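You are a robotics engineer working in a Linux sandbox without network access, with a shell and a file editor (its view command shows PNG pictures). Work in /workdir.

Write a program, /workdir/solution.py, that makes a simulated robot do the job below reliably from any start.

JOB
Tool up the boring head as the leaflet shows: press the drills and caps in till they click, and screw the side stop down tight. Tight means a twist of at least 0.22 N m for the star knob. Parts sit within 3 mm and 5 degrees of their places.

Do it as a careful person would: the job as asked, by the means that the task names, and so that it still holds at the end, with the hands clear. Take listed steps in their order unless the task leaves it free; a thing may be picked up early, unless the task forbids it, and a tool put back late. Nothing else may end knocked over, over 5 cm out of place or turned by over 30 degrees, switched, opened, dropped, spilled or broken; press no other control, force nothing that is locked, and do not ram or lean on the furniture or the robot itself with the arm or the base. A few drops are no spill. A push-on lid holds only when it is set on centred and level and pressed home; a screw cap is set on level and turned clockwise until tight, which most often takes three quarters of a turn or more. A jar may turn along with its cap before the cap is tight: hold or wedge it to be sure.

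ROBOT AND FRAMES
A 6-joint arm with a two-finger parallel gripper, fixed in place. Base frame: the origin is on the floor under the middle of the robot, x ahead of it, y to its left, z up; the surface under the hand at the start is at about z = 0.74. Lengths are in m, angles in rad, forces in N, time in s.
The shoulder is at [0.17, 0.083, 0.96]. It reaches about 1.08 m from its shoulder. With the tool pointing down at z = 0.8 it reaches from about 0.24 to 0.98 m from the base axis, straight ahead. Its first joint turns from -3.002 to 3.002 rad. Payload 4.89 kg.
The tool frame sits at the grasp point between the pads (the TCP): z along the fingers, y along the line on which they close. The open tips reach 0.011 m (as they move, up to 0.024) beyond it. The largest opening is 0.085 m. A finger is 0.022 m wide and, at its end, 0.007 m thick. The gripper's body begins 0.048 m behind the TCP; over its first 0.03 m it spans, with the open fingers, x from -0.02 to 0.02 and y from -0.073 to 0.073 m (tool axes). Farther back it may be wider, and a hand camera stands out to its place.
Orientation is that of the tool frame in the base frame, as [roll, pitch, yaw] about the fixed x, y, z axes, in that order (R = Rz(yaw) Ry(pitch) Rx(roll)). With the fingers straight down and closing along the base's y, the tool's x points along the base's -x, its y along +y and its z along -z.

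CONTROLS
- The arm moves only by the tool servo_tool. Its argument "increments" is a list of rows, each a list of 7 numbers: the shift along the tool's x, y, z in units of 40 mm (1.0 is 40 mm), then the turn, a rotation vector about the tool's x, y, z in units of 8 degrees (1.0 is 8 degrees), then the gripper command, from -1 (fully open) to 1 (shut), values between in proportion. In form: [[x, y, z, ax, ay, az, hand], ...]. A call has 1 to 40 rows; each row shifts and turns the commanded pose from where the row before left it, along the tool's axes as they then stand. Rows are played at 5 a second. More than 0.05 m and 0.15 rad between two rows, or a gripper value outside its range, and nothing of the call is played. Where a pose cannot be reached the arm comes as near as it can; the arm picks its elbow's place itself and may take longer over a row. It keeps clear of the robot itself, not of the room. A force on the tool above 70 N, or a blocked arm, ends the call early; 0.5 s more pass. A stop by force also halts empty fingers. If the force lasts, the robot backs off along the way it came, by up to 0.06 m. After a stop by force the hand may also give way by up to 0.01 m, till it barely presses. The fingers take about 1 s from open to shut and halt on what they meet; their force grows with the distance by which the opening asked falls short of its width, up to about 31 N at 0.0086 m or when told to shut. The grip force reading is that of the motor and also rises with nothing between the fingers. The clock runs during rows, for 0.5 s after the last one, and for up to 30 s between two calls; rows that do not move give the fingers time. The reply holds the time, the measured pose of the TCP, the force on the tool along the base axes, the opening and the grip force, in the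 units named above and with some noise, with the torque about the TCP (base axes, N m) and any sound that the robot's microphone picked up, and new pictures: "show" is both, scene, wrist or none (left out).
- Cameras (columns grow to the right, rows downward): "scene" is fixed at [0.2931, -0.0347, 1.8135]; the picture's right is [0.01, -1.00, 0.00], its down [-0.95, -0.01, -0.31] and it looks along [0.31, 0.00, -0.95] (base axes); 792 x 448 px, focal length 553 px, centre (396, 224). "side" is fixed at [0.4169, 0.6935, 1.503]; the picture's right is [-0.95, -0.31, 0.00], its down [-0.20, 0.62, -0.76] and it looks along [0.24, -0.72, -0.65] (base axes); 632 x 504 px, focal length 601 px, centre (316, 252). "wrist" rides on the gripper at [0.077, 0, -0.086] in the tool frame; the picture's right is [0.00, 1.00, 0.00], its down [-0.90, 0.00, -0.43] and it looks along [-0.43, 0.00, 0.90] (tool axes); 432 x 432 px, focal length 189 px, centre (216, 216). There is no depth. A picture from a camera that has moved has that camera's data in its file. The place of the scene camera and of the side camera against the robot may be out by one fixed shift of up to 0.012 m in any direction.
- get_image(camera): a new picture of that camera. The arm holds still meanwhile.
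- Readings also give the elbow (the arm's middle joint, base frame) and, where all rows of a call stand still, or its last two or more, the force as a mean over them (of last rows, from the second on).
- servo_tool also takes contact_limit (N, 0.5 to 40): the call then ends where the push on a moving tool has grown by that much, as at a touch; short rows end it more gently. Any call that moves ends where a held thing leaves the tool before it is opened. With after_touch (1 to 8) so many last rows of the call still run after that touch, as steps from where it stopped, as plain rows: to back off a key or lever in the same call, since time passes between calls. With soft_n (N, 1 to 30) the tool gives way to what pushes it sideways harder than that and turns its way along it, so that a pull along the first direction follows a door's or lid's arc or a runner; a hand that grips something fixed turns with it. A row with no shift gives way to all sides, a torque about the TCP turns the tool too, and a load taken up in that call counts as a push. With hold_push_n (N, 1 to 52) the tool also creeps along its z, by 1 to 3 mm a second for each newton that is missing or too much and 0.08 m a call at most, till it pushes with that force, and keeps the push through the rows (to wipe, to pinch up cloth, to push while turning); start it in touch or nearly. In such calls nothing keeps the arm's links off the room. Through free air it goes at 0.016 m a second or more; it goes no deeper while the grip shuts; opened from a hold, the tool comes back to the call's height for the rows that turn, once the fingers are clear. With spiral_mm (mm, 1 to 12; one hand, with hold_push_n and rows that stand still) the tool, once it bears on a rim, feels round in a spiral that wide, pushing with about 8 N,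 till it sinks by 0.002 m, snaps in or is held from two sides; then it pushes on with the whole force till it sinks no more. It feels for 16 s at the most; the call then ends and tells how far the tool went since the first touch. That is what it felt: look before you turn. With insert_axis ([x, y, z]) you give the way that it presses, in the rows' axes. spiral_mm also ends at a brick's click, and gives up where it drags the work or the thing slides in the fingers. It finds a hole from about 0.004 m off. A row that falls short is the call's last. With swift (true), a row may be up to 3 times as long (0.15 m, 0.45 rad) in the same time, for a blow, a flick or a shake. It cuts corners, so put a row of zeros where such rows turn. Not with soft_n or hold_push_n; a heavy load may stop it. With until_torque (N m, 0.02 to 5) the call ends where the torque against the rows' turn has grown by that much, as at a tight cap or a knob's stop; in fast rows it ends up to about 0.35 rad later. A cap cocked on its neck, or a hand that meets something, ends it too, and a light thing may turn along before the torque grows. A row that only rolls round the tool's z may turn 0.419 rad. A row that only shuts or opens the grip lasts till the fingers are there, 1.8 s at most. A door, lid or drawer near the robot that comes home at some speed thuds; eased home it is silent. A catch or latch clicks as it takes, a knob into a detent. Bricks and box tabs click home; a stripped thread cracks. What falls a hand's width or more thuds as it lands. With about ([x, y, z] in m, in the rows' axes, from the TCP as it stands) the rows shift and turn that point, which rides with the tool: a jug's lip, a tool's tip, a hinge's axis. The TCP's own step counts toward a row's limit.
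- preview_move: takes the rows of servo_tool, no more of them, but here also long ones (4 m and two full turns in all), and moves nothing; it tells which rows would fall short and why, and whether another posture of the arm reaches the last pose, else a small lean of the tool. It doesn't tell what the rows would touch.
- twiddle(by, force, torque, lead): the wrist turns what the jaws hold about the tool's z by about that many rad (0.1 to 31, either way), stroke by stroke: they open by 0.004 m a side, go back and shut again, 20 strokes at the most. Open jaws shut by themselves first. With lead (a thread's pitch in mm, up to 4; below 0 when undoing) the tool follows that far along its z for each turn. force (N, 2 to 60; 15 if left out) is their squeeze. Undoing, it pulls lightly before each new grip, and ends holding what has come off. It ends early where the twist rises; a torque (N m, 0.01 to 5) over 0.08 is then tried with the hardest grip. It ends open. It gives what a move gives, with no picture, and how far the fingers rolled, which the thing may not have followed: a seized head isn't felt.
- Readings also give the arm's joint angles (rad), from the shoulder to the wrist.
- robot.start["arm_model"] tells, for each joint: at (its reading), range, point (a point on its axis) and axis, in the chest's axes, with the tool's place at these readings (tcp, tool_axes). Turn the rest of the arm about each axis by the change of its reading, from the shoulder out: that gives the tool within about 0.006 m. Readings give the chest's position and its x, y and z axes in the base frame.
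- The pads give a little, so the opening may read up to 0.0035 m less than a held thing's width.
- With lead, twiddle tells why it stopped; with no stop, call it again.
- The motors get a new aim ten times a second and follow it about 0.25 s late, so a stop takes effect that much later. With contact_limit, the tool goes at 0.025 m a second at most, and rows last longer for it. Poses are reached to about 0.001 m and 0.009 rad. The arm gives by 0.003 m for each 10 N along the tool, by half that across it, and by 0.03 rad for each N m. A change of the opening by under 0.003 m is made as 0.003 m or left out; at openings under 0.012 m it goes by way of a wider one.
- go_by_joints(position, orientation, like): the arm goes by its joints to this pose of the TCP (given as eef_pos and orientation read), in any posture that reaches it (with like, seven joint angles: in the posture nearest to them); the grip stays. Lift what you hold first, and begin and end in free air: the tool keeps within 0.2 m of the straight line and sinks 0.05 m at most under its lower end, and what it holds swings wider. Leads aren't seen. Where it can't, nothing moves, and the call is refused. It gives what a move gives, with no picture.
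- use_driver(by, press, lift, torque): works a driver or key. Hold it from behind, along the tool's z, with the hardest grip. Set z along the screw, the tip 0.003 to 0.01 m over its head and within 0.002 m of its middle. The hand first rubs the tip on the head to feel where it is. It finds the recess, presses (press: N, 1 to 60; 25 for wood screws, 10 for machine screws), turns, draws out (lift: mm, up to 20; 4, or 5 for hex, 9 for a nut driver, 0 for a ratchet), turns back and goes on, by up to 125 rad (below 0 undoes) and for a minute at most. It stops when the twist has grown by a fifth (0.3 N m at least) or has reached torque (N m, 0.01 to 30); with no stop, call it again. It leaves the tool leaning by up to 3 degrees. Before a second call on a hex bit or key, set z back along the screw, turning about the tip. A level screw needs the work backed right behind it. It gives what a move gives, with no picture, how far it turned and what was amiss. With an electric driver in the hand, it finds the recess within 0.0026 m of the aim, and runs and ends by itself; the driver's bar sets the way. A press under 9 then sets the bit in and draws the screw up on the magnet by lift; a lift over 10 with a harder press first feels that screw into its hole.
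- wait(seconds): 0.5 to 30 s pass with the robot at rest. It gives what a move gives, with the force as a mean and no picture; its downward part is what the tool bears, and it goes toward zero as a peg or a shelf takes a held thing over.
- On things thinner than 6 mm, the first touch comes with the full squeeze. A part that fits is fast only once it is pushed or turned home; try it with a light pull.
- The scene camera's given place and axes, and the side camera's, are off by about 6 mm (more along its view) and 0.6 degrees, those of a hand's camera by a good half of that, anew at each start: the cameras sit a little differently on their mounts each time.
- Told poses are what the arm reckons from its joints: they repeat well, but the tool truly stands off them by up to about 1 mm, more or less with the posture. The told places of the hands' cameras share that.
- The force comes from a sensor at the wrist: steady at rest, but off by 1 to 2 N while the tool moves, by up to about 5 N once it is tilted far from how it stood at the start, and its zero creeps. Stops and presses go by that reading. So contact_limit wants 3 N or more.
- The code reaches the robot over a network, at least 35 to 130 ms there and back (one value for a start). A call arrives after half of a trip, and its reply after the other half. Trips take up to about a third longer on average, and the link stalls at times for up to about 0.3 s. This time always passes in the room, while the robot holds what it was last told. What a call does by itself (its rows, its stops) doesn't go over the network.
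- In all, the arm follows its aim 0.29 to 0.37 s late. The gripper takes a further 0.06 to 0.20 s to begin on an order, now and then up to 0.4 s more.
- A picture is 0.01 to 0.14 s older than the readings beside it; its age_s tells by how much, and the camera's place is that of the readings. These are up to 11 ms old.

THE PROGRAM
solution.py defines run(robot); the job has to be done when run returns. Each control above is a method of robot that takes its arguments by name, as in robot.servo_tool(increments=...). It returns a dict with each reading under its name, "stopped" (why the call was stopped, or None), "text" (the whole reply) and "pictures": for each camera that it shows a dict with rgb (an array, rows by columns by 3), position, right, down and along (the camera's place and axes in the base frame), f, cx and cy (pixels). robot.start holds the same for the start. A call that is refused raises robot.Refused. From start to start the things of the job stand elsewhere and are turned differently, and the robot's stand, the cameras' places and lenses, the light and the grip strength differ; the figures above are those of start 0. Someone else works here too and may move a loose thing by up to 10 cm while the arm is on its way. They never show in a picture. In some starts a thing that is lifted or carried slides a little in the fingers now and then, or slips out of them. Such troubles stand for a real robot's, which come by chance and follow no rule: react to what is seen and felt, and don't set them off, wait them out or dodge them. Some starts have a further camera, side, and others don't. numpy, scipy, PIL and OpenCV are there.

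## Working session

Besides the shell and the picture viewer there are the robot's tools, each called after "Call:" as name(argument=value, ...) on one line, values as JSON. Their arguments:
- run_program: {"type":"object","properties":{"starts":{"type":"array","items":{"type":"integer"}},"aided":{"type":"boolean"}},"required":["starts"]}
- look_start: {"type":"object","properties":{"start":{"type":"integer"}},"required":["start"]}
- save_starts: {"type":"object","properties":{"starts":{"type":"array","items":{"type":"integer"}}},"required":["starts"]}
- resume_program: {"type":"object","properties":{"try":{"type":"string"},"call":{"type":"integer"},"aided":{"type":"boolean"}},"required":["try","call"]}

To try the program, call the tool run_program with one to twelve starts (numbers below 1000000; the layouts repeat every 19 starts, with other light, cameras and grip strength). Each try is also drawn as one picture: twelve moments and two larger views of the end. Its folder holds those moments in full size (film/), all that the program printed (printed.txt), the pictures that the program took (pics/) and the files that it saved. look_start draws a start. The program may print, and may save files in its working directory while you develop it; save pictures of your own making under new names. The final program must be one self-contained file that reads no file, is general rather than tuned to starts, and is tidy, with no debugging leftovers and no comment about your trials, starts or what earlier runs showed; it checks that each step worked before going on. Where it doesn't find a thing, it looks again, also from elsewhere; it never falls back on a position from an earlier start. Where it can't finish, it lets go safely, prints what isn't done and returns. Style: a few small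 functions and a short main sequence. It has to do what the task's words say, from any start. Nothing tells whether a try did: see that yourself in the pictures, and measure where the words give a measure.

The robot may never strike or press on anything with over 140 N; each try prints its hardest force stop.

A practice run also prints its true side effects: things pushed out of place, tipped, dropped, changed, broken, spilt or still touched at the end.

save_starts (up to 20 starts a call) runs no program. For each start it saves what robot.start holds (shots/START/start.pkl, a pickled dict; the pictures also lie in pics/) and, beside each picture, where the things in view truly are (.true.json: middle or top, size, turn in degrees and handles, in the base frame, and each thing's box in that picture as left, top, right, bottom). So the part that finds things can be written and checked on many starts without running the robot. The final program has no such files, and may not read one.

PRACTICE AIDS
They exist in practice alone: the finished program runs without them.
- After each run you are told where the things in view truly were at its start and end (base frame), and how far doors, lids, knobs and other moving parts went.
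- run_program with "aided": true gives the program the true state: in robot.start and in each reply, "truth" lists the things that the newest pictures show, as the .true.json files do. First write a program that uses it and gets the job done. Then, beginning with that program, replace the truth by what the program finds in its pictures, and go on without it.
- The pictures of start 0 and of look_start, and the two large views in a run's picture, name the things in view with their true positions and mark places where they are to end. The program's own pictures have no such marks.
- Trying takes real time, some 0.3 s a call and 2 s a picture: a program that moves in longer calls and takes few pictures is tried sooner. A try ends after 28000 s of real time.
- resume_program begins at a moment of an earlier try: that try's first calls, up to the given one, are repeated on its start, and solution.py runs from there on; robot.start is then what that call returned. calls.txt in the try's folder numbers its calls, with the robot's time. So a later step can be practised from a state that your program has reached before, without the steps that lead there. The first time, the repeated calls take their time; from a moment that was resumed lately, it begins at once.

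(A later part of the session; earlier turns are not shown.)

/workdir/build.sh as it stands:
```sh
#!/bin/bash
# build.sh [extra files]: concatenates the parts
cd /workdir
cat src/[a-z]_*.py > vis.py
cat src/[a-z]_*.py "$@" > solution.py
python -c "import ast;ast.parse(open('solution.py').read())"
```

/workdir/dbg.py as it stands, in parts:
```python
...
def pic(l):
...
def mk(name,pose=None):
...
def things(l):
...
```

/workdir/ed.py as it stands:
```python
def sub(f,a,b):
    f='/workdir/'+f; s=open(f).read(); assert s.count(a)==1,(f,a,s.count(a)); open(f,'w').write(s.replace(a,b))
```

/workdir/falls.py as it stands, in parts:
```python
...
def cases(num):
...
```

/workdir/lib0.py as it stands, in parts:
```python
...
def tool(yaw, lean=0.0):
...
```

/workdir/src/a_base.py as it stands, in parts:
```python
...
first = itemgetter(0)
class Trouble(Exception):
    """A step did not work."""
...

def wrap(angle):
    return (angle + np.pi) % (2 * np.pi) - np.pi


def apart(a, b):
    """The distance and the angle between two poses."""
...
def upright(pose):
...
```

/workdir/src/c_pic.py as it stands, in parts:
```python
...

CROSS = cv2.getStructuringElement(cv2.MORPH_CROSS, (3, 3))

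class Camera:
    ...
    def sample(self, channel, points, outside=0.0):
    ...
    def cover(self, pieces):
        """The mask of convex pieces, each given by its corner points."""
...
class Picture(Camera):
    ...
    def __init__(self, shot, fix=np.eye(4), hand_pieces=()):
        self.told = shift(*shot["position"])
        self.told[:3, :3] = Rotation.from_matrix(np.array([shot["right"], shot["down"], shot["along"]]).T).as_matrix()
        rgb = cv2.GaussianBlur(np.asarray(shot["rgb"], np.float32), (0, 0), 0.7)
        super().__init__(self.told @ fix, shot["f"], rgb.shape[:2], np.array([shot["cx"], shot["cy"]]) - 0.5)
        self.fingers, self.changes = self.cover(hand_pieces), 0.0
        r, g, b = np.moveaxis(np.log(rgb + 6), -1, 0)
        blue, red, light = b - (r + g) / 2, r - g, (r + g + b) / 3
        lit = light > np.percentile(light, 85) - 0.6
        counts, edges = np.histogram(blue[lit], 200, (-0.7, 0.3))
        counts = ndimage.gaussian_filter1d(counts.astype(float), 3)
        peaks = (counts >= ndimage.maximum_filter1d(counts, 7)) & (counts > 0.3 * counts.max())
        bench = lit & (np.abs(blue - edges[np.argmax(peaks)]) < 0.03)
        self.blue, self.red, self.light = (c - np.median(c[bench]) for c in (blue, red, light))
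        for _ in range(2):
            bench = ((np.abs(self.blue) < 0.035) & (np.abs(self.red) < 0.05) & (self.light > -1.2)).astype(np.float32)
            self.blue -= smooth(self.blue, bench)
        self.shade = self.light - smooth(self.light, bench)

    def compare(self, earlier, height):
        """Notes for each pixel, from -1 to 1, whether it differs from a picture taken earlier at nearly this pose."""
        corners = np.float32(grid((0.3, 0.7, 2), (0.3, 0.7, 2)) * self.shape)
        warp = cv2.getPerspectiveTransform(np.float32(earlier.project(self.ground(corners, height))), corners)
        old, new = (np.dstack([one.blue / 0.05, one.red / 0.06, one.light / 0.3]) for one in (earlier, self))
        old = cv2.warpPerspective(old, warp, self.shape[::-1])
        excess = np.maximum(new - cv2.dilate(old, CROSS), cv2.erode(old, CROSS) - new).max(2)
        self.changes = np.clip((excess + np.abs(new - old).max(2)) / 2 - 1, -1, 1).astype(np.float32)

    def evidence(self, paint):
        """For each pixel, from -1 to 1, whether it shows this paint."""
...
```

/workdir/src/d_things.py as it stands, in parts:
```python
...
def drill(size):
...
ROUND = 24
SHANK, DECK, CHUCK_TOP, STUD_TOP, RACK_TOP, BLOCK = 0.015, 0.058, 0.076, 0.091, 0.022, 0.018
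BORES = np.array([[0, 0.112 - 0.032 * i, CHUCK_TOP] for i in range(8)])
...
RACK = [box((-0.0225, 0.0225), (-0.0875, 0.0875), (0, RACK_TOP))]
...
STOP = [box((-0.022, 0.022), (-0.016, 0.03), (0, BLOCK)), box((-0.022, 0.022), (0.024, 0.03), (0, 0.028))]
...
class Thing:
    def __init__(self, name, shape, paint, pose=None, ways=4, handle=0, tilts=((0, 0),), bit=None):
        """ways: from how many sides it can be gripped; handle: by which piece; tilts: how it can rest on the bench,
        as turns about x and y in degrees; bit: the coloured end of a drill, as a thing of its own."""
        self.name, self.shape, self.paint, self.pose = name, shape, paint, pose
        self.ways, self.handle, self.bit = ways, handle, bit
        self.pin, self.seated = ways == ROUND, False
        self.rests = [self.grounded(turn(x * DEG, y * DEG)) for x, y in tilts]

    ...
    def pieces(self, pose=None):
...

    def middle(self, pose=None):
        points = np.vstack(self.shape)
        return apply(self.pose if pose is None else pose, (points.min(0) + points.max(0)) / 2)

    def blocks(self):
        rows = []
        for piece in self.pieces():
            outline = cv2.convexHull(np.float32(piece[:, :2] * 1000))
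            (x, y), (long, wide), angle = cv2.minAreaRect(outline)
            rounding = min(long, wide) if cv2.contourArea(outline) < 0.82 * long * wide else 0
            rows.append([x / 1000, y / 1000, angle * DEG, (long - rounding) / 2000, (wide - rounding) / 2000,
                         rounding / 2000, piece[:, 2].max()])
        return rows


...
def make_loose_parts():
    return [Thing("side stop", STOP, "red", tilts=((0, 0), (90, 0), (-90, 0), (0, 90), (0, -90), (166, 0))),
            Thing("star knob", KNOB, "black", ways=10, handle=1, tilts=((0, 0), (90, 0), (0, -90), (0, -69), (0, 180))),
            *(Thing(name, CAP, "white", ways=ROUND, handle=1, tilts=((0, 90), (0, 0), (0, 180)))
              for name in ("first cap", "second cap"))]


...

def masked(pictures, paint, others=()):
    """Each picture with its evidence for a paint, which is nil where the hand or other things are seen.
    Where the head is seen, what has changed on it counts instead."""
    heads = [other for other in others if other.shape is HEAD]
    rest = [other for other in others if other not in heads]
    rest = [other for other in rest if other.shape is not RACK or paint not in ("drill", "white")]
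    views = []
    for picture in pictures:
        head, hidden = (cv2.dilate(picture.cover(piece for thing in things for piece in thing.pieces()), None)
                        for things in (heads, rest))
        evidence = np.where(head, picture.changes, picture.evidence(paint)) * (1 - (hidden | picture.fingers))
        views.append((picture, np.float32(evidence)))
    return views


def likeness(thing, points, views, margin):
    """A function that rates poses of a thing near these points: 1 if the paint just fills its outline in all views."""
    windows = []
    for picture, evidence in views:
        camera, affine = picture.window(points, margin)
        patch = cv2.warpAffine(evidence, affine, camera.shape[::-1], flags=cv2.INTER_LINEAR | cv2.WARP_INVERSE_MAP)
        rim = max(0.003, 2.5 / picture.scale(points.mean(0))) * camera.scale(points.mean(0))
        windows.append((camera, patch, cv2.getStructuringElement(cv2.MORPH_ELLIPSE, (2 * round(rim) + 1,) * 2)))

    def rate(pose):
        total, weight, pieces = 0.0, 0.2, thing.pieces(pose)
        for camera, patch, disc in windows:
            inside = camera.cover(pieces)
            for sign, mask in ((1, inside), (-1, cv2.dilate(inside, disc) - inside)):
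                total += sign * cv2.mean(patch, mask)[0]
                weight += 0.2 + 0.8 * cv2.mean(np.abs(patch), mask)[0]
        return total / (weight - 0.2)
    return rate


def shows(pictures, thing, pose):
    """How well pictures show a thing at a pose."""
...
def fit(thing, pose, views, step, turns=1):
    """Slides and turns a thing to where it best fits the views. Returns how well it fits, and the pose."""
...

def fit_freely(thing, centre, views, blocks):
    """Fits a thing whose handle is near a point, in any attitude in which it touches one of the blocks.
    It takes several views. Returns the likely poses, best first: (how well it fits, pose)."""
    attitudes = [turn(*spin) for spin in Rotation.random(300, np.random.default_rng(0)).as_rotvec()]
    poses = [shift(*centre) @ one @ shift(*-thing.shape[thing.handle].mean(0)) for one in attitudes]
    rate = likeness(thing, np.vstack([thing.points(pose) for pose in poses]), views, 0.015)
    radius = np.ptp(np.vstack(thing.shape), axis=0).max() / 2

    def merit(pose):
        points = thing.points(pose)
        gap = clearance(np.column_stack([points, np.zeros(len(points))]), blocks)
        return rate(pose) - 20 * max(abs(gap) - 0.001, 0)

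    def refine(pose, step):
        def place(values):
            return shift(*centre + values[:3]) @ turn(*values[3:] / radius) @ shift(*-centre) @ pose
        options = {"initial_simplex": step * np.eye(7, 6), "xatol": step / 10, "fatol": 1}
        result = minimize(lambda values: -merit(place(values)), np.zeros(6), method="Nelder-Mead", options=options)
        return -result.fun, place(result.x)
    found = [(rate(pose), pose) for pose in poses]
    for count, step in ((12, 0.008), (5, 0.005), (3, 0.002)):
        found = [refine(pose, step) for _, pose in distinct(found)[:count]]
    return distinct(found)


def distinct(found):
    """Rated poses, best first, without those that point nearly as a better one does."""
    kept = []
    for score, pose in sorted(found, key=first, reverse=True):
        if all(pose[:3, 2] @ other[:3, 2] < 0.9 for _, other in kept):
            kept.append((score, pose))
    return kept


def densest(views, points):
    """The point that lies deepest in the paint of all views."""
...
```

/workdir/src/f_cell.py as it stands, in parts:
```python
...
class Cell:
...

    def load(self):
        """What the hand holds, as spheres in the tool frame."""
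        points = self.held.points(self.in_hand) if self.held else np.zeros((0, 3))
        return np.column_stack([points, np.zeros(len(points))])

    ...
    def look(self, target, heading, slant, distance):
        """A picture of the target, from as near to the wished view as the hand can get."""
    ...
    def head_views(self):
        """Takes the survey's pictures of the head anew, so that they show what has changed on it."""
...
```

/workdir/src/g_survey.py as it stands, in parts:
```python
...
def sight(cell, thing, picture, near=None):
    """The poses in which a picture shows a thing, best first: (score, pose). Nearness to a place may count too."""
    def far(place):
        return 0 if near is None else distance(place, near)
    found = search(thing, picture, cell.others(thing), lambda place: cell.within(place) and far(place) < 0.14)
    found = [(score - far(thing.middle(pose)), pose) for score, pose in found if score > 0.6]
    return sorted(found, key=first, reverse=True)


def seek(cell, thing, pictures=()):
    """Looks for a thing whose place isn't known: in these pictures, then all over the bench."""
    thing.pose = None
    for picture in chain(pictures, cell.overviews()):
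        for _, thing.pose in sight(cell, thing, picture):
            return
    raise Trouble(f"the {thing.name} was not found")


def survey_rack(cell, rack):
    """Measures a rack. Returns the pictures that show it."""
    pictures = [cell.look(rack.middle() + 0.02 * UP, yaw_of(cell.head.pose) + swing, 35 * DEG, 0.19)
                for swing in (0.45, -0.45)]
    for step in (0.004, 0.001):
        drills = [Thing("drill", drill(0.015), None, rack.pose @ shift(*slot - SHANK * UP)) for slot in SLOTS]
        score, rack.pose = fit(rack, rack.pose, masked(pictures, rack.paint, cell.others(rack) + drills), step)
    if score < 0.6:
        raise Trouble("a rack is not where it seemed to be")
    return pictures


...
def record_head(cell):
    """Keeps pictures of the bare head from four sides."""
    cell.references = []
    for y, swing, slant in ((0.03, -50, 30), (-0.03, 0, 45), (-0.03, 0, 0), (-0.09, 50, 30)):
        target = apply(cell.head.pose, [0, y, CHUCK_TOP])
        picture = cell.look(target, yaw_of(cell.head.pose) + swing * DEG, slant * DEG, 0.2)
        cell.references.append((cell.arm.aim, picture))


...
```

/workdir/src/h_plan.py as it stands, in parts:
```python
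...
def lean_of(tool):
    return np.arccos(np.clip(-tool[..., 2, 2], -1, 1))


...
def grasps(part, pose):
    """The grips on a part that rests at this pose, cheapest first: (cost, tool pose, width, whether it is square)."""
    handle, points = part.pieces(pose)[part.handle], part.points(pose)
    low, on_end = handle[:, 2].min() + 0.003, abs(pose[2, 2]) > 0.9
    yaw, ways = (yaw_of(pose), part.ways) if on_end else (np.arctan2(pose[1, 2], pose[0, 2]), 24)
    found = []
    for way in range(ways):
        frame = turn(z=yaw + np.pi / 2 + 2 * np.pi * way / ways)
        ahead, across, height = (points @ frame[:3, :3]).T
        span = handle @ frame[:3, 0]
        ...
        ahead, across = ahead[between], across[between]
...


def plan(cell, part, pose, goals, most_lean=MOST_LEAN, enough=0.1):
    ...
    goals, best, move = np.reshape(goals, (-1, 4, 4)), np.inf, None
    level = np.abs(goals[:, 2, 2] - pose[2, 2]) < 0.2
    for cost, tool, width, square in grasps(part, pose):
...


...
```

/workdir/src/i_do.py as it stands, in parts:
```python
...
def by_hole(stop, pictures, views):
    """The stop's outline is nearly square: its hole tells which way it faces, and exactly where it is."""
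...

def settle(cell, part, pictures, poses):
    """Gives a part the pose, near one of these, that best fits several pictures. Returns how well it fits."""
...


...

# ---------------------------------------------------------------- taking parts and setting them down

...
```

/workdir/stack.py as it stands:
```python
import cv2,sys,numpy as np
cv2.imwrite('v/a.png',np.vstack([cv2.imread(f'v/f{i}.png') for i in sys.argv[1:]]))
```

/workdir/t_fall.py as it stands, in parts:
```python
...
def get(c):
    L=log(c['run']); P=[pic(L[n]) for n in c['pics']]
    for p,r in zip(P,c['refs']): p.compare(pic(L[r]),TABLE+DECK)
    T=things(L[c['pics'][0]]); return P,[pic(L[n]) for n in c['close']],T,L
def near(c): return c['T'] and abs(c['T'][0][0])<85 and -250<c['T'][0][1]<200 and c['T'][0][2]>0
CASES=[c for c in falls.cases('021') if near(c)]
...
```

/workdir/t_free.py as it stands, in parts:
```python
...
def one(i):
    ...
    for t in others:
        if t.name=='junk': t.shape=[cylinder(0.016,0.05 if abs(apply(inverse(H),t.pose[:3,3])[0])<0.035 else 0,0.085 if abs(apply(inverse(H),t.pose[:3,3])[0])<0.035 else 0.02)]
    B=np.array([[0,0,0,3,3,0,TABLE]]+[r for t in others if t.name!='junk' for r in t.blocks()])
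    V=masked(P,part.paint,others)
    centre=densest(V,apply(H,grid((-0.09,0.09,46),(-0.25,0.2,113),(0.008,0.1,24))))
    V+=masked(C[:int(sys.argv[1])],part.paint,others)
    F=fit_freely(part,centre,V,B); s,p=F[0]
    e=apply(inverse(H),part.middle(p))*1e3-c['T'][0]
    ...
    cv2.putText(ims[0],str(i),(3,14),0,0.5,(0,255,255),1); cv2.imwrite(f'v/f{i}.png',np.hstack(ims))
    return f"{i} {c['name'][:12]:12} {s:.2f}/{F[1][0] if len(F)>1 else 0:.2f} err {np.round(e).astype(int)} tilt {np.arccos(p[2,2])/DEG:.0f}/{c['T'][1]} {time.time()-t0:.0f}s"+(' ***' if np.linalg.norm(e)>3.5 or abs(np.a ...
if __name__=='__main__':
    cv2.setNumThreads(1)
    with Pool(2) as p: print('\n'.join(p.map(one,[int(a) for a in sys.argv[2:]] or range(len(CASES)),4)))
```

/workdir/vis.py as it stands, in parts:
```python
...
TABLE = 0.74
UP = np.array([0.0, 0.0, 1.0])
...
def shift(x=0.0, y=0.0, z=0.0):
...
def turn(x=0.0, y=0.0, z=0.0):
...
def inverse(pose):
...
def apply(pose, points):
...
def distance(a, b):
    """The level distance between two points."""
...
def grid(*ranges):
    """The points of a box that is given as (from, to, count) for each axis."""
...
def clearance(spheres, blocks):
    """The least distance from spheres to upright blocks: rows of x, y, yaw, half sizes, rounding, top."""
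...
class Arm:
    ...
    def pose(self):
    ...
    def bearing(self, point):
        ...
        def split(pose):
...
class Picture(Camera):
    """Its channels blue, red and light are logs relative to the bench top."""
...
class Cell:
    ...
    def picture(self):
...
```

View /workdir/v/a.png

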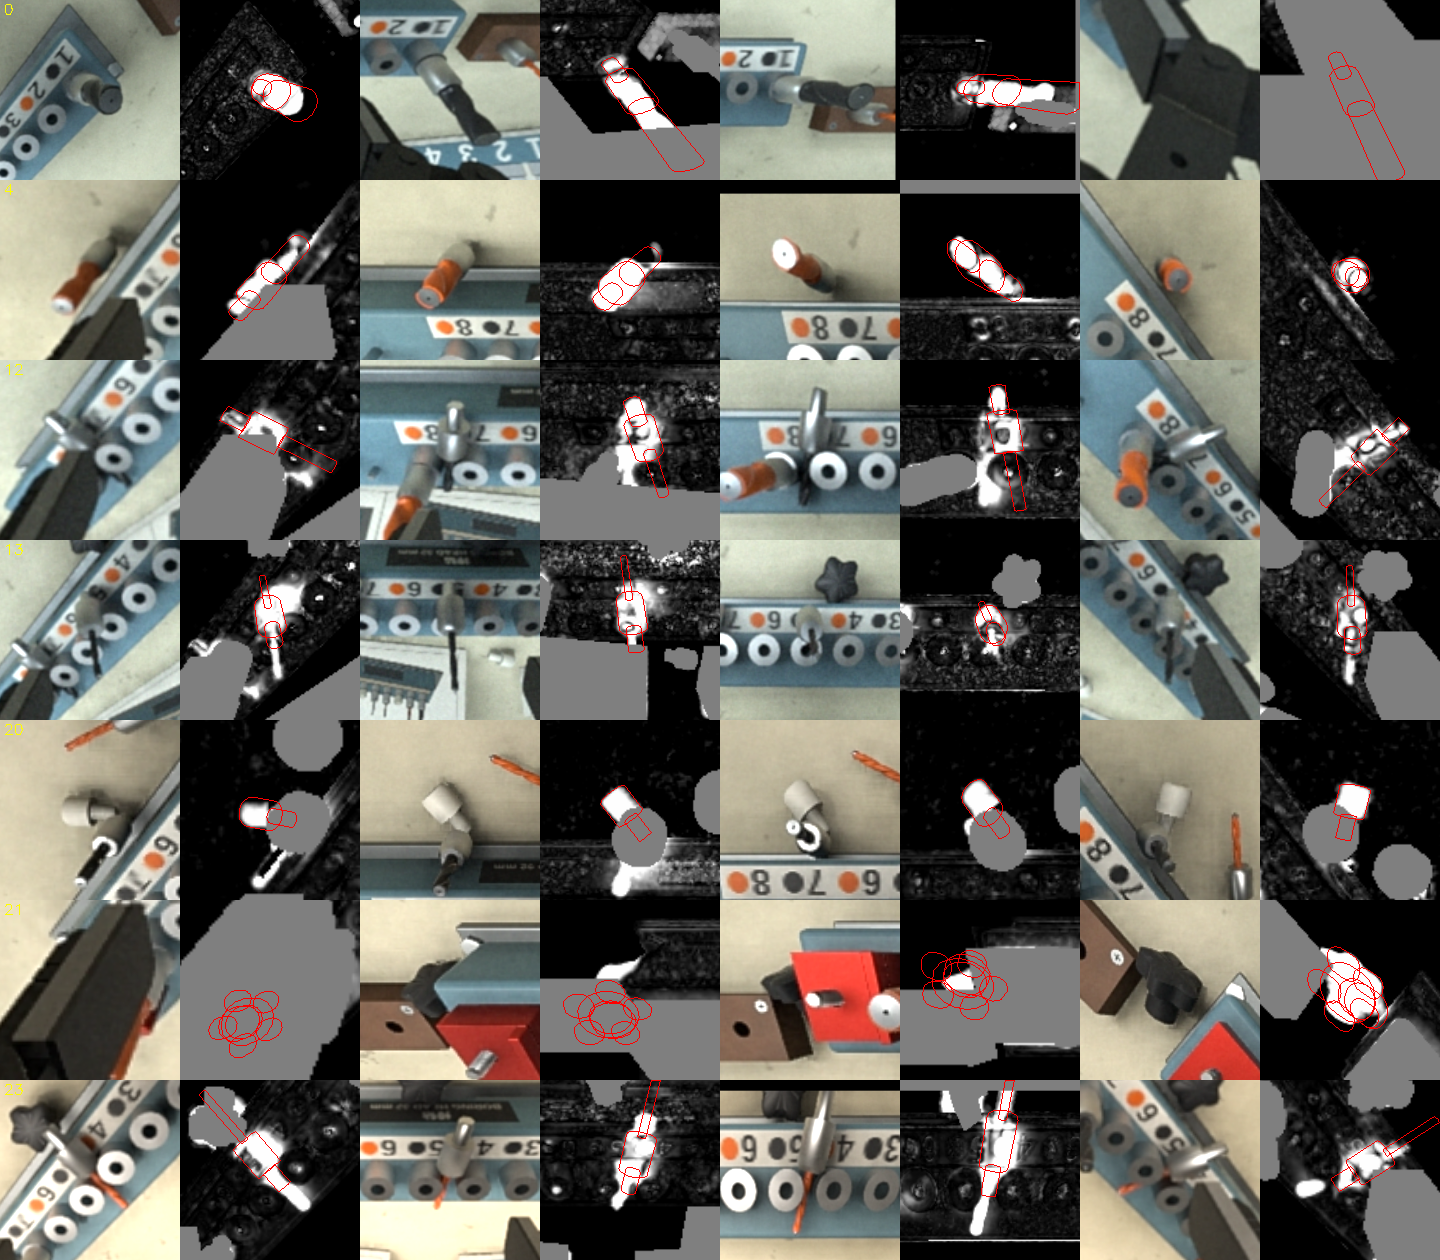

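```bash
cd /workdir && python - <<'E'
from ed import sub
sub('src/c_pic.py','''        old, new = (np.dstack([one.blue / 0.05, one.red / 0.06, one.light / 0.3]) for one in (earlier, self))
        old = cv2.warpPerspective(old, warp, self.shape[::-1])
        excess = np.maximum(new - cv2.dilate(old, CROSS), cv2.erode(old, CROSS) - new).max(2)
        self.changes = np.clip((excess + np.abs(new - old).max(2)) / 2 - 1, -1, 1).astype(np.float32)
''','''        old, new = (np.dstack([one.blue, one.red, one.light]) for one in (earlier, self))
        old = cv2.warpPerspective(old, warp, self.shape[::-1])
        noise = np.exp(-np.minimum(np.minimum(old, new)[..., 2:], 0) * [PA, PA, 0]) * [PB, PB * 1.2, PC]
        more = (2 * new - old - cv2.dilate(old, CROSS)) / 2 / noise
        less = (old + cv2.erode(old, CROSS) - 2 * new) / 2 / (noise * [1, 1, PD])
        self.changes = np.clip((np.maximum(more, less).max(2) - 1) * PE, -1, 1) * (1 - earlier.hidden)
''')
sub('src/c_pic.py','CROSS = cv2','import os\nPA,PB,PC,PD,PE,PF,PG=eval(os.environ.get("P","0.3,0.05,0.25,2,1.5,0.3,20"))\nCROSS = cv2')
sub('src/c_pic.py','self.fingers, self.changes = self.cover(hand_pieces), 0.0','self.hidden, self.changes = self.cover(hand_pieces), 0.0')
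sub('src/e_head.py','picture.fingers','picture.hidden')
s=open('src/d_things.py').read()
a=s.index('def masked'); b=s.index('def likeness')
s=s[:a]+'''def outline(picture, things):
    return cv2.dilate(picture.cover(piece for thing in things for piece in thing.pieces()), None)


def masked(pictures, paint, others=()):
    """Each picture with its evidence for a paint, which is nil where the hand or other parts are seen.
    Where the head, a card or a rack would pass for the paint, what has changed there counts instead."""
    parts = [other for other in others if other.ways]
    fixed = [other for other in others if not other.ways and (other.shape is not RACK or paint not in ("drill", "white"))]
    return [(picture, np.float32(np.where(outline(picture, fixed), picture.changes, picture.evidence(paint))
                                 * (1 - (outline(picture, parts) | picture.hidden)))) for picture in pictures]


'''+s[b:]
a=s.index('def fit_freely'); b=s.index('def distinct')
s=s[:a]+'''def fit_freely(thing, centre, pictures, others, blocks, seats=()):
    """Fits a thing whose handle is near a point: in one of the seats, or in any attitude in which it touches the
    blocks. It takes several pictures. Returns the likely poses, best first: (how well it fits, pose)."""
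    handle, radius = thing.shape[thing.handle].mean(0), np.ptp(np.vstack(thing.shape), axis=0).max() / 2
    ball = centre + 1.5 * radius * np.vstack([np.eye(3), -np.eye(3)])
    rate = likeness(thing, ball, masked(pictures, thing.paint, others), 0.012)
    rate_bit = thing.bit and likeness(thing.bit, ball, masked(pictures, thing.bit.paint), 0.012)

    def looks(pose):
        return rate(pose) + (PF * (rate_bit(pose) - 0.3) if thing.bit else 0)

    def refine(pose, step):
        def place(values):
            return shift(*centre + values[:3]) @ turn(*values[3:] / radius) @ shift(*-centre) @ pose

        def misfit(values):
            points = thing.points(place(values))
            gap = clearance(np.column_stack([points, np.zeros(len(points))]), blocks)
            return PG * max(abs(gap) - 0.001, 0) - looks(place(values))
        options = {"initial_simplex": step * np.eye(7, 6), "xatol": step / 10, "fatol": 1}
        result = minimize(misfit, np.zeros(6), method="Nelder-Mead", options=options)
        return -result.fun, place(result.x)
    spins = Rotation.random(400, np.random.default_rng(0)).as_rotvec()
    found = [(looks(pose), pose) for pose in (shift(*centre) @ turn(*spin) @ shift(*-handle) for spin in spins)]
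    for count, step in ((10, 0.008), (3, 0.005), (3, 0.002)):
        poses = [pose for _, pose in distinct(found)[:count]]
        poses += [pose @ shift(*handle) @ turn(x=np.pi) @ shift(*-handle) for pose in poses if count == 3]
        found = [refine(pose, step) for pose in poses]
    return distinct(found + [(looks(seat) + 0.03, seat) for seat in seats if distance(seat[:3, 3], centre) < 0.02])


'''+s[b:]
s=s.replace('pose=None, ways=4, handle=0','pose=None, ways=0, handle=0').replace('Thing("side stop", STOP, "red", tilts','Thing("side stop", STOP, "red", ways=4, tilts')
open('src/d_things.py','w').write(s)
sub('src/g_survey.py','Thing("drill", drill(0.015), None, rack.pose @ shift(*slot - SHANK * UP))','Thing("drill", drill(0.015), None, rack.pose @ shift(*slot - SHANK * UP), ROUND)')
sub('src/g_survey.py','''        cell.references.append(''','''        picture.hidden |= outline(picture, cell.parts.values())
        cell.references.append(''')
sub('t_fall.py','''    for p,r in zip(P,c['refs']): p.compare(pic(L[r]),TABLE+DECK)''','''    for p,r in zip(P,c['refs']):
        q=pic(L[r]); q.hidden|=outline(q,[t for t in things(L[r]) if t.ways]); p.compare(q,TABLE+DECK)''')
sub('t_free.py','''        if t.name=='junk': t.shape=''','''        if t.name=='junk': t.ways=1; t.shape=''')
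sub('t_free.py','''    V+=masked(C[:int(sys.argv[1])],part.paint,others)
    F=fit_freely(part,centre,V,B)''','''    F=fit_freely(part,centre,P+C[:int(sys.argv[1])],others,B,[H@shift(*b-SHANK*UP) for b in BORES] if part.pin else [])''')
E
./build.sh; time OMP_NUM_THREADS=1 python t_free.py 0
```

```text
0 thick black  0.82/0.52 err [ 1  0 -1] tilt 0/0 4s
1 medium black 0.53/0.37 err [0 0 0] tilt 87/89 3s
2 second cap   0.80/0.59 err [ 1 -2  1] tilt 8/0 3s
3 side stop    0.88/0.84 err [2 0 2] tilt 6/0 3s
4 thick orange 0.68/0.66 err [1 1 0] tilt 3/0 3s
5 medium orang 0.74/0.40 err [0 2 1] tilt 1/0 3s
6 medium black 0.88/0.53 err [1 2 0] tilt 97/90 3s
7 first cap    0.90/0.71 err [1 0 2] tilt 94/90 3s
8 thick orange 0.95/0.61 err [ 0 -1  2] tilt 93/93 4s
9 first cap    0.88/0.85 err [0 1 3] tilt 96/90 3s
10 side stop    0.90/0.83 err [0 0 1] tilt 4/0 3s
11 medium orang 0.86/0.41 err [2 0 0] tilt 94/90 3s
12 medium black 0.26/0.24 err [-27   9  18] tilt 11/90 3s ***
13 thin black d 0.62/0.40 err [1 1 1] tilt 19/19 3s
14 thin black d 0.47/0.44 err [-64 -27 -30] tilt 18/90 3s ***
15 first cap    0.73/0.70 err [0 0 2] tilt 173/180 3s
16 second cap   0.55/0.51 err [ 0 -2  1] tilt 5/0 3s
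17 thick black  0.89/0.71 err [ 2 -1  2] tilt 97/93 4s
18 medium black 0.68/0.50 err [1 1 0] tilt 3/0 3s
19 thin orange  0.91/0.50 err [2 0 0] tilt 91/90 3s
20 second cap   0.71/0.71 err [2 0 8] tilt 123/90 3s ***
21 star knob    0.49/0.49 err [-1  2 12] tilt 140/69 5s ***
22 medium orang 0.41/0.35 err [-2  0  0] tilt 90/90 3s
23 thin orange  0.49/0.34 err [0 0 0] tilt 87/90 3s
24 first cap    0.70/0.59 err [-1  0  0] tilt 3/0 3s
25 second cap   0.76/0.62 err [0 1 1] tilt 93/91 3s
26 side stop    0.85/0.76 err [0 1 0] tilt 161/164 3s
27 thick orange 1.02/0.70 err [1 1 1] tilt 91/93 5s
28 medium black 0.91/0.53 err [ 1  0 -1] tilt 96/90 3s
29 first cap    0.62/0.57 err [1 0 1] tilt 5/0 3s
30 second cap   0.88/0.71 err [1 0 2] tilt 94/90 4s
real	0m59.721s
user	1m55.238s
sys	0m0.882s
```

```bash
cd /workdir && export OMP_NUM_THREADS=1; python t_free.py 2 | grep -E "\*\*\*|^(6|7|9|15|17|26) "; python stack.py 12 14 22 1
```

```text
3 side stop    0.84/0.82 err [ 2  1 -5] tilt 166/0 4s ***
6 medium black 0.90/0.53 err [2 2 0] tilt 96/90 4s
7 first cap    0.89/0.71 err [1 0 2] tilt 94/90 4s
9 first cap    0.89/0.86 err [0 1 3] tilt 96/90 4s
12 medium black 0.25/0.23 err [ 1 10  1] tilt 89/90 4s ***
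14 thin black d 0.52/0.47 err [-65 -28 -29] tilt 17/90 5s ***
15 first cap    0.74/0.70 err [0 0 2] tilt 174/180 5s
17 thick black  0.89/0.67 err [ 1 -1  2] tilt 97/93 6s
21 star knob    0.67/0.57 err [ 4 -1  2] tilt 66/69 8s ***
26 side stop    0.87/0.76 err [0 1 0] tilt 163/164 3s
```

View /workdir/v/a.png

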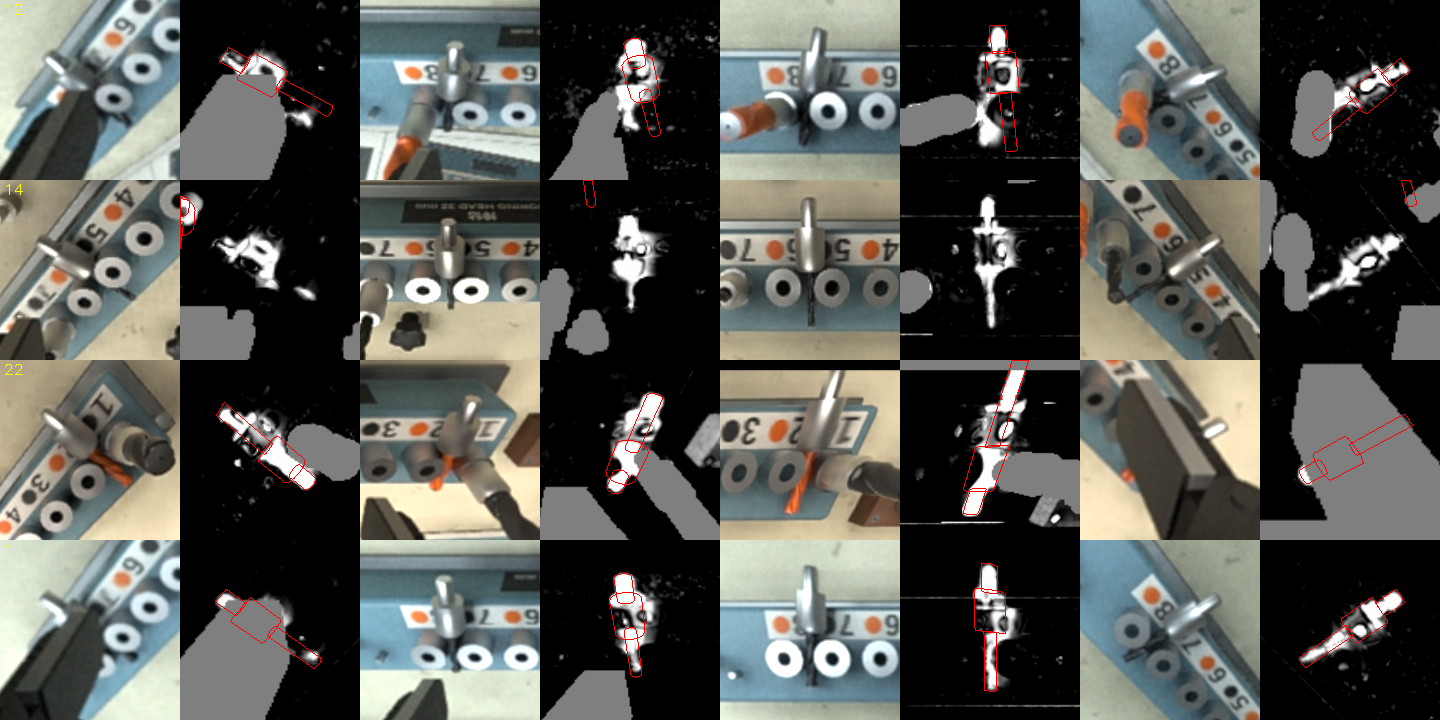

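```bash
cd /workdir && python - <<'E'
from ed import sub
sub('src/d_things.py','''    def middle(self, pose=None):''','''    def spheres(self, pose):
        """Its corners, and a ball inside each piece: rows of x, y, z, radius."""
        return np.column_stack([apply(pose, self.balls[:, :3]), self.balls[:, 3]])

    def middle(self, pose=None):''')
sub('src/d_things.py','''        self.rests = [''','''        self.balls = np.array([[*point, 0] for piece in shape for point in piece]
                              + [[*piece.mean(0), np.ptp(piece, axis=0).min() / 2] for piece in shape])
        self.rests = [''')
sub('src/d_things.py','''            points = thing.points(place(values))
            gap = clearance(np.column_stack([points, np.zeros(len(points))]), blocks)
            return PG * max(abs(gap) - 0.001, 0) - looks(place(values))''','''            gap = abs(clearance(thing.spheres(place(values)), blocks))
            return PG * max(gap - 0.001, 0) - looks(place(values))''')
sub('src/c_pic.py','- 1) * PE, -1, 1)','- 1) * PE, -PH, 1)')
sub('src/c_pic.py','PA,PB,PC,PD,PE,PF,PG=eval(os.environ.get("P","0.3,0.05,0.25,2,1.5,0.3,20"))','PA,PB,PC,PD,PE,PF,PG,PH=eval(os.environ.get("P","0.3,0.05,0.25,2,1.5,0.3,20,1"))')
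sub('src/f_cell.py','''        points = self.held.points(self.in_hand) if self.held else np.zeros((0, 3))
        return np.column_stack([points, np.zeros(len(points))])''','''        return self.held.spheres(self.in_hand) if self.held else ()''')
s=open('t_free.py').read()
s=s.replace("centre=densest(V,apply(H,grid((-0.09,0.09,46),(-0.25,0.2,113),(0.008,0.1,24))))","G=apply(H,grid((-0.09,0.09,46),(-0.25,0.2,113),(0.008,0.1,24))); G=G[np.linalg.norm(G-apply(H,np.array(c['T'][0])/1e3),axis=1)<0.05]; centre=densest(V,G)")
s=s.replace("if np.linalg.norm(e)>3.5 or","if np.linalg.norm(e)>4.5 or (i in (1,12,14,22,23) and p[0,2]<0.8) or")
s=s.replace("range(len(CASES)),4)","range(len(CASES)),1)")
open('t_free.py','w').write(s)
E
./build.sh; export OMP_NUM_THREADS=1
for P in 0.3,0.05,0.25,2,1.5,0.3,20,1 0.3,0.05,0.25,1.4,1.5,0.3,20,0.5 0.3,0.04,0.2,1.5,1,0.3,30,0.6 0.3,0.05,0.25,2,1.5,0.5,30,0.5 0.5,0.04,0.2,2,1.5,0.3,30,0.7; do echo $P; P=$P python t_free.py 0 0 1 4 5 12 13 14 16 18 22 23 24 25 29 | awk '{printf "%s:%s%s ", $1, $4, ($NF=="***"?"***":"")}'; echo; done
```

```text
0.3,0.05,0.25,2,1.5,0.3,20,1
0:0.82/0.51 1:0.53/0.37 4:0.68/0.66 5:0.74/0.40 12:0.27/0.23*** 13:d 14:d 16:0.55/0.52 18:0.68/0.50 22:0.61/0.35 23:0.49/0.33 24:0.70/0.59 25:0.76/0.61 29:0.62/0.57 
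0.3,0.05,0.25,1.4,1.5,0.3,20,0.5
0:0.81/0.51 1:0.50/0.38 4:0.66/0.62 5:0.68/0.38 12:0.28/0.26*** 13:d*** 14:d 16:0.49/0.43 18:0.59/0.48*** 22:0.57/0.29 23:0.46/0.33 24:0.64/0.54 25:0.69/0.61 29:0.53/0.50 
0.3,0.04,0.2,1.5,1,0.3,30,0.6
0:0.83/0.50 1:0.53/0.37 4:0.62/0.58*** 5:0.68/0.40 12:0.26/0.24*** 13:d 14:d 16:0.53/0.48 18:0.60/0.45*** 22:0.58/0.27 23:0.46/0.33 24:0.66/0.50 25:0.70/0.62 29:0.57/0.53 
0.3,0.05,0.25,2,1.5,0.5,30,0.5
0:0.87/0.45 1:0.50/0.38 4:0.69/0.64 5:0.74/0.36 12:0.28/0.22*** 13:d*** 14:d*** 16:0.49/0.44 18:0.67/0.46 22:0.60/0.30 23:0.44/0.25 24:0.66/0.56 25:0.70/0.61 29:0.56/0.54 
0.5,0.04,0.2,2,1.5,0.3,30,0.7
0:0.83/0.47 1:0.53/0.37 4:0.64/0.63*** 5:0.71/0.40 12:0.25/0.24*** 13:d 14:d 16:0.55/0.51 18:0.65/0.47 22:0.60/0.29 23:0.48/0.33 24:0.69/0.53 25:0.74/0.63 29:0.61/0.57 
```

```bash
cd /workdir && python - <<'E'
from ed import sub
sub('src/d_things.py','PG * max(gap - 0.001, 0)','PG * max(gap - step / 2, 0)')
s=open('t_free.py').read().replace("{c['name'][:12]:12}","{''.join(w[0] for w in c['name'].split())}"); open('t_free.py','w').write(s)
E
./build.sh; export OMP_NUM_THREADS=1
for P in 0.3,0.05,0.25,2,1.5,0.3,20,1 0.3,0.05,0.25,2,1.5,0.45,20,1 0.3,0.05,0.25,2,1.5,0.45,10,1 0.3,0.06,0.25,2.3,2,0.45,20,1; do echo $P; P=$P python t_free.py 0 0 1 4 5 12 13 14 16 18 22 23 24 25 29 | awk '{printf "%s:%s%s ", $1, $3, ($NF=="***"?"***":"")}'; echo; done
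```

```text
0.3,0.05,0.25,2,1.5,0.3,20,1
0:0.82/0.51 1:0.53/0.37 4:0.68/0.66 5:0.74/0.39 12:0.27/0.23*** 13:0.62/0.37 14:0.47/0.26 16:0.55/0.51 18:0.67/0.49 22:0.61/0.35 23:0.49/0.33 24:0.70/0.59 25:0.77/0.65 29:0.62/0.58 
0.3,0.05,0.25,2,1.5,0.45,20,1
0:0.87/0.45 1:0.52/0.37 4:0.70/0.66 5:0.77/0.38 12:0.26/0.19*** 13:0.63/0.34 14:0.45/0.23 16:0.55/0.51 18:0.69/0.47 22:0.63/0.28 23:0.48/0.29 24:0.70/0.59 25:0.77/0.65 29:0.62/0.58 
0.3,0.05,0.25,2,1.5,0.45,10,1
0:0.87/0.49 1:0.52/0.37 4:0.70/0.66 5:0.77/0.37 12:0.27/0.24*** 13:0.63/0.35 14:0.45/0.25 16:0.55/0.51 18:0.68/0.50 22:0.62/0.32 23:0.49/0.30 24:0.71/0.59 25:0.76/0.66 29:0.62/0.58 
0.3,0.06,0.25,2.3,2,0.45,20,1
0:0.85/0.45 1:0.48/0.37 4:0.71/0.66 5:0.74/0.36 12:0.21/0.18*** 13:0.57/0.30 14:0.42/0.21 16:0.54/0.50 18:0.68/0.46 22:0.61/0.30 23:0.47/0.26 24:0.68/0.56 25:0.75/0.64 29:0.59/0.56 
```

```bash
cd /workdir && python - <<'E'
from ed import sub
sub('src/c_pic.py','import os\nPA,PB,PC,PD,PE,PF,PG,PH=eval(os.environ.get("P","0.3,0.05,0.25,2,1.5,0.3,20,1"))\n','')
sub('src/c_pic.py','[PA, PA, 0]) * [PB, PB * 1.2, PC]','[0.3, 0.3, 0]) * [0.05, 0.06, 0.25]')
sub('src/c_pic.py','[1, 1, PD]','[1, 1, 2]')
sub('src/c_pic.py','* PE, -PH, 1)','* 1.5, -1, 1)')
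sub('src/d_things.py','(PF * (rate','(0.45 * (rate')
sub('src/d_things.py','PG * max','20 * max')
E
./build.sh; cat > t_null.py <<'E'
from t_fall import *
from multiprocessing import Pool
ALL=list(falls.cases('021'))
def one(c):
    P,C,T,L=get(c); H=T[0].pose; part=mk(c['name']); others=[t for t in T if t.name!=c['name']]
    if any(t.name=='junk' and abs(apply(inverse(H),t.pose[:3,3])[0])<0.12 for t in others): return ''
    V=masked(P,part.paint,others); G=apply(H,grid((-0.08,0.08,41),(-0.25,0.2,113),(0.008,0.1,24)))
    votes=sum(p.sample(cv2.GaussianBlur(e,(0,0),4),G,-1) for p,e in V); g=G[np.argmax(votes)]
    d=np.linalg.norm(g-apply(H,np.array(c['T'][0])/1e3)) if c['T'] else 1
    B=np.array([[0,0,0,3,3,0,TABLE]]+[r for t in others if t.name!='junk' for r in t.blocks()])
    s=fit_freely(part,g,P,others,B)[0][0]
    return f"{'NEAR' if near(c) else 'far'}{'+' if d<0.03 else '-'} {''.join(w[0] for w in c['name'].split())} v{votes.max():.1f} s{s:.2f}"
if __name__=='__main__':
    cv2.setNumThreads(1)
    with Pool(2) as p: print(' | '.join(sorted(filter(None,p.map(one,ALL,5)))))
E
OMP_NUM_THREADS=1 python t_null.py
```

```text
NEAR+ fc v1.5 s0.62 | NEAR+ fc v2.2 s0.71 | NEAR+ mbd v1.4 s0.26 | NEAR+ mbd v2.5 s0.69 | NEAR+ mbd v3.1 s0.95 | NEAR+ mod v2.4 s0.63 | NEAR+ mod v2.8 s0.92 | NEAR+ tbd v2.7 s0.68 | NEAR+ tbd v2.7 s0.94 | NEAR+ tod v3.0 s0.70 | NEAR+ tod v3.1 s1.01 | NEAR+ tod v3.4 s1.09 | far+ tbd v2.9 s1.11 | far+ tbd v3.1 s1.01 | far- mbd v0.3 s0.10 | far- mod v0.0 s0.21 | far- mod v0.3 s0.21 | far- mod v0.4 s0.25 | far- mod v1.5 s1.06 | far- tbd v-0.1 s0.23 | far- tbd v0.0 s0.16 | far- tbd v0.3 s0.16 | far- tbd v0.4 s0.12 | far- tbd v0.4 s0.13 | far- tbd v0.5 s0.13 | far- tbd v0.6 s0.15 | far- tbd v1.9 s0.82 | far- tod v-0.0 s0.12 | far- tod v0.2 s0.10 |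 far- tod v0.3 s0.27 | far- tod v0.5 s0.23 | far- tod v2.7 s0.42 | far- tod v3.3 s0.37
```

```bash
cd /workdir
python - <<'E'
from ed import sub
sub('src/d_things.py','self.pin, self.seated = ways == ROUND, False','self.pin, self.seated, self.misses = ways == ROUND, False, []')
sub('src/d_things.py','''    def blocks(self):''','''    def doubt(self, pose):
        """Grows with each time that the thing turned out not to be as at this pose."""
        return 0.1 * sum(pose[:3, 2] @ miss[:3, 2] > 0.9 and distance(self.middle(pose), self.middle(miss)) < 0.01
                         for miss in self.misses if miss is not None)

    def leeway(self):
        """The more often a thing was missed, the less clearly it has to show."""
        return min(0.04 * len(self.misses), 0.2)

    def blocks(self):''')
s=open('src/d_things.py').read()
a=s.index('def fit_freely'); b=s.index('def distinct')
s=s[:a]+'''def fit_freely(thing, centre, pictures, others, blocks, likely):
    """Fits a thing whose handle is near a point to several pictures: at one of the likely poses, or in any attitude
    in which it touches the blocks. Returns how well it fits, and the pose."""
    handle, radius = thing.shape[thing.handle].mean(0), np.ptp(np.vstack(thing.shape), axis=0).max() / 2
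    ball = centre + 1.5 * radius * np.vstack([np.eye(3), -np.eye(3)])
    rate = likeness(thing, ball, masked(pictures, thing.paint, others), 0.012)
    rate_bit = thing.bit and likeness(thing.bit, ball, masked(pictures, thing.bit.paint), 0.012)

    def merit(pose):
        askew = min(abs(tilt_of(pose) - tilt_of(rest)) for rest in thing.rests)
        return rate(pose) + (0.45 * (rate_bit(pose) - 0.3) if thing.bit else 0) - 0.3 * min(askew, 0.2)

    def refine(pose, step):
        def place(values):
            return shift(*centre + values[:3]) @ turn(*values[3:] / radius) @ shift(*-centre) @ pose

        def misfit(values):
            gap = abs(clearance(thing.spheres(place(values)), blocks))
            return 20 * max(gap - step / 2, 0) - merit(place(values))
        options = {"initial_simplex": step * np.eye(7, 6), "xatol": step / 10, "fatol": 1}
        result = minimize(misfit, np.zeros(6), method="Nelder-Mead", options=options)
        return -result.fun, place(result.x)
    attitudes = Rotation.random(400, np.random.default_rng(0)).as_rotvec()
    poses = [shift(*centre) @ turn(*attitude) @ shift(*-handle) for attitude in attitudes]
    found = [refine(pose, 0.008) for pose in distinct([(merit(pose), pose) for pose in poses])[:10]]
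    swapped = shift(*handle) @ turn(x=np.pi) @ shift(*-handle)
    for step in (0.005, 0.002):
        found = [refine(pose @ end, step) for pose in distinct(found)[:3] for end in (np.eye(4), swapped)]
    found += [(merit(pose) + 0.03, pose) for pose in likely if distance(apply(pose, handle), centre) < 0.025]
    return max(found, key=lambda one: one[0] - thing.doubt(one[1]))


'''+s[b:]
s=s.replace('''    """Rated poses, best first, without those that point nearly as a better one does."""
    kept = []
    for score, pose in sorted(found, key=first, reverse=True):
        if all(pose[:3, 2] @ other[:3, 2] < 0.9 for _, other in kept):
            kept.append((score, pose))''','''    """The poses of a rated list, best first, without those that point nearly as a better one does."""
    kept = []
    for _, pose in sorted(found, key=first, reverse=True):
        if all(pose[:3, 2] @ other[:3, 2] < 0.9 for other in kept):
            kept.append(pose)''')
open('src/d_things.py','w').write(s)
sub('src/a_base.py','''def wrap(angle):''','''def tilt_of(pose):
    return np.arccos(np.clip(pose[..., 2, 2], -1, 1))


def wrap(angle):''')
sub('src/h_plan.py','''    return np.arccos(np.clip(-tool[..., 2, 2], -1, 1))''','''    return np.pi - tilt_of(tool)''')
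sub('src/h_plan.py','abs(pose[2, 2]) > 0.9','abs(pose[2, 2]) > 0.96')
sub('src/h_plan.py','level = np.abs(goals[:, 2, 2] - pose[2, 2]) < 0.2','level = np.abs(tilt_of(goals) - tilt_of(pose)) < 0.2')
sub('src/g_survey.py','''    found = [(score - far(thing.middle(pose)), pose) for score, pose in found if score > 0.6]
    return sorted(found, key=first, reverse=True)''','''    found = [(score - thing.doubt(pose) + thing.leeway(), pose) for score, pose in found]
    return [pose for score, pose in sorted(found, key=lambda one: far(thing.middle(one[1])) - one[0]) if score > 0.6]''')
sub('src/g_survey.py','best first: (score, pose). Nearness','best first. Nearness')
sub('src/g_survey.py','for _, thing.pose in sight','for thing.pose in sight')
s=open('src/i_do.py').read()
a=s.index('def settle'); b=s.index('# ---------------------------------------------------------------- taking parts')
s=s[:a]+'''def adopt(cell, part, pose):
    """Gives a part its pose; in a slot or a chuck that is known exactly."""
    seats = [seat for seat in cell.slots + cell.chucks() if upright(pose) and apart(seat, pose)[0] < 0.005]
    part.pose, part.seated = (seats[0], True) if seats else (pose, False)


def settle(cell, part, pictures, poses):
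    """Gives a part the pose, near one of these, that best fits several pictures. Returns how well it fits."""
    others = cell.others(part)
    views = masked(pictures, part.paint, others)
    found = [fit(part, pose, views, 0.002) for pose in poses]
    score, pose = max(found, key=lambda one: one[0] - part.doubt(one[1]))
    if score - part.doubt(pose) < 0.8:
        centre = part.pieces(pose)[part.handle].mean(0)
        score, pose = fit_freely(part, centre, pictures, others, cell.blocks(part), [pose for _, pose in found])
    adopt(cell, part, pose)
    if part.shape is STOP and upright(pose):
        part.pose = by_hole(part, pictures, views)
    return score


def update_neighbours(cell, part, picture):
    """Other loose parts nearby may have been moved too."""
    for other in cell.others(part):
        if other.ways and not other.seated and distance(other.middle(), part.middle()) < 0.18:
            other.pose = (sight(cell, other, picture, other.middle()) + [other.pose])[0]


def look_closely(cell, part):
    """Looks from two sides at where a part should be. Returns how well it shows there, and the pictures."""
    expected, heading = part.middle(), cell.arm.bearing(part.middle()) + 0.8 * len(part.misses)
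    steep = cell.look(expected, heading, 0, 0.17)
    found = sight(cell, part, steep, expected)
    if not found or distance(part.middle(found[0]), expected) > 0.025:
        part.misses.append(part.pose)
        part.pose = found[0] if found else None
        return 0, []
    part.pose = found[0]
    update_neighbours(cell, part, steep)
    pictures = [steep, cell.look(part.middle(), heading + 1, 0.6, 0.17)]
    return settle(cell, part, pictures, found[:4]), pictures


def against_head(cell, part):
    return (clearance(part.spheres(part.pose), cell.head.blocks()) < 0.012
            and apply(inverse(cell.head.pose), part.middle())[0] < 0.035)


def search_head(cell, part, pictures):
    """Whether a part has got onto the head or against it; if so, it is given its pose."""
    others, pictures = cell.others(part), pictures + cell.head_views()
    places = apply(cell.head.pose, grid((-0.08, 0.04, 31), (-0.25, 0.2, 113), (0.008, 0.1, 24)))
    likely = (cell.chucks() if part.pin else []) + ([] if part.pose is None else [part.pose])
    centre = densest(masked(pictures, part.paint, others), places)
    score, pose = fit_freely(part, centre, pictures, others, cell.blocks(part), likely)
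    if score + part.leeway() > 0.38:
        adopt(cell, part, pose)
    return score + part.leeway() > 0.38


def locate(cell, part):
    """Finds out exactly how a loose part rests, wherever it has got to. Returns close pictures of it, if any."""
    for _ in range(5):
        score, pictures = (0, []) if part.pose is None else look_closely(cell, part)
        if score < 0.85 and (part.pose is None or against_head(cell, part)) and search_head(cell, part, pictures):
            return []
        if score + part.leeway() > 0.6:
            return pictures
        if pictures or part.pose is None:
            part.misses.append(part.pose)
        if part.pose is None:
            seek(cell, part)
    raise Trouble(f"the {part.name} could not be made out")


def still_there(cell, part, earlier):
    """A last look before the fingers go down."""
    picture = cell.picture()
    if part.seated or not earlier:
        return against_head(cell, part) or shows([picture], part.bit or part, part.pose) > 0.1
    here = shows([picture], part, part.pose)
    best, pose = fit(part, part.pose, masked([picture], part.paint, cell.others(part)), 0.002)
    if here < 0.05 or best > max(here + 0.25, 0.7) and distance(part.middle(pose), part.middle()) > 0.006:
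        return False
    if here > 0.7:
        settle(cell, part, earlier + [picture], [part.pose])
    return True


'''+s[b:]
open('src/i_do.py','w').write(s)
sub('src/f_cell.py','''    def load(self):''','''    def chucks(self):
        """The poses of a drill or cap in each chuck."""
        return [self.head.pose @ shift(*bore - SHANK * UP) for bore in BORES]

    def load(self):''')
E
sed -n '/^def take/,/^def feel_in/p' src/i_do.py | head -5
```

```text
def take(cell, part, move, earlier):
    arm = cell.arm
    arm.gap = move.opening
    cell.travel(raised(part.pose @ move.grip, headroom(part, part.pose @ move.grip)))
    there, part.seated = still_there(cell, part, earlier), False
```

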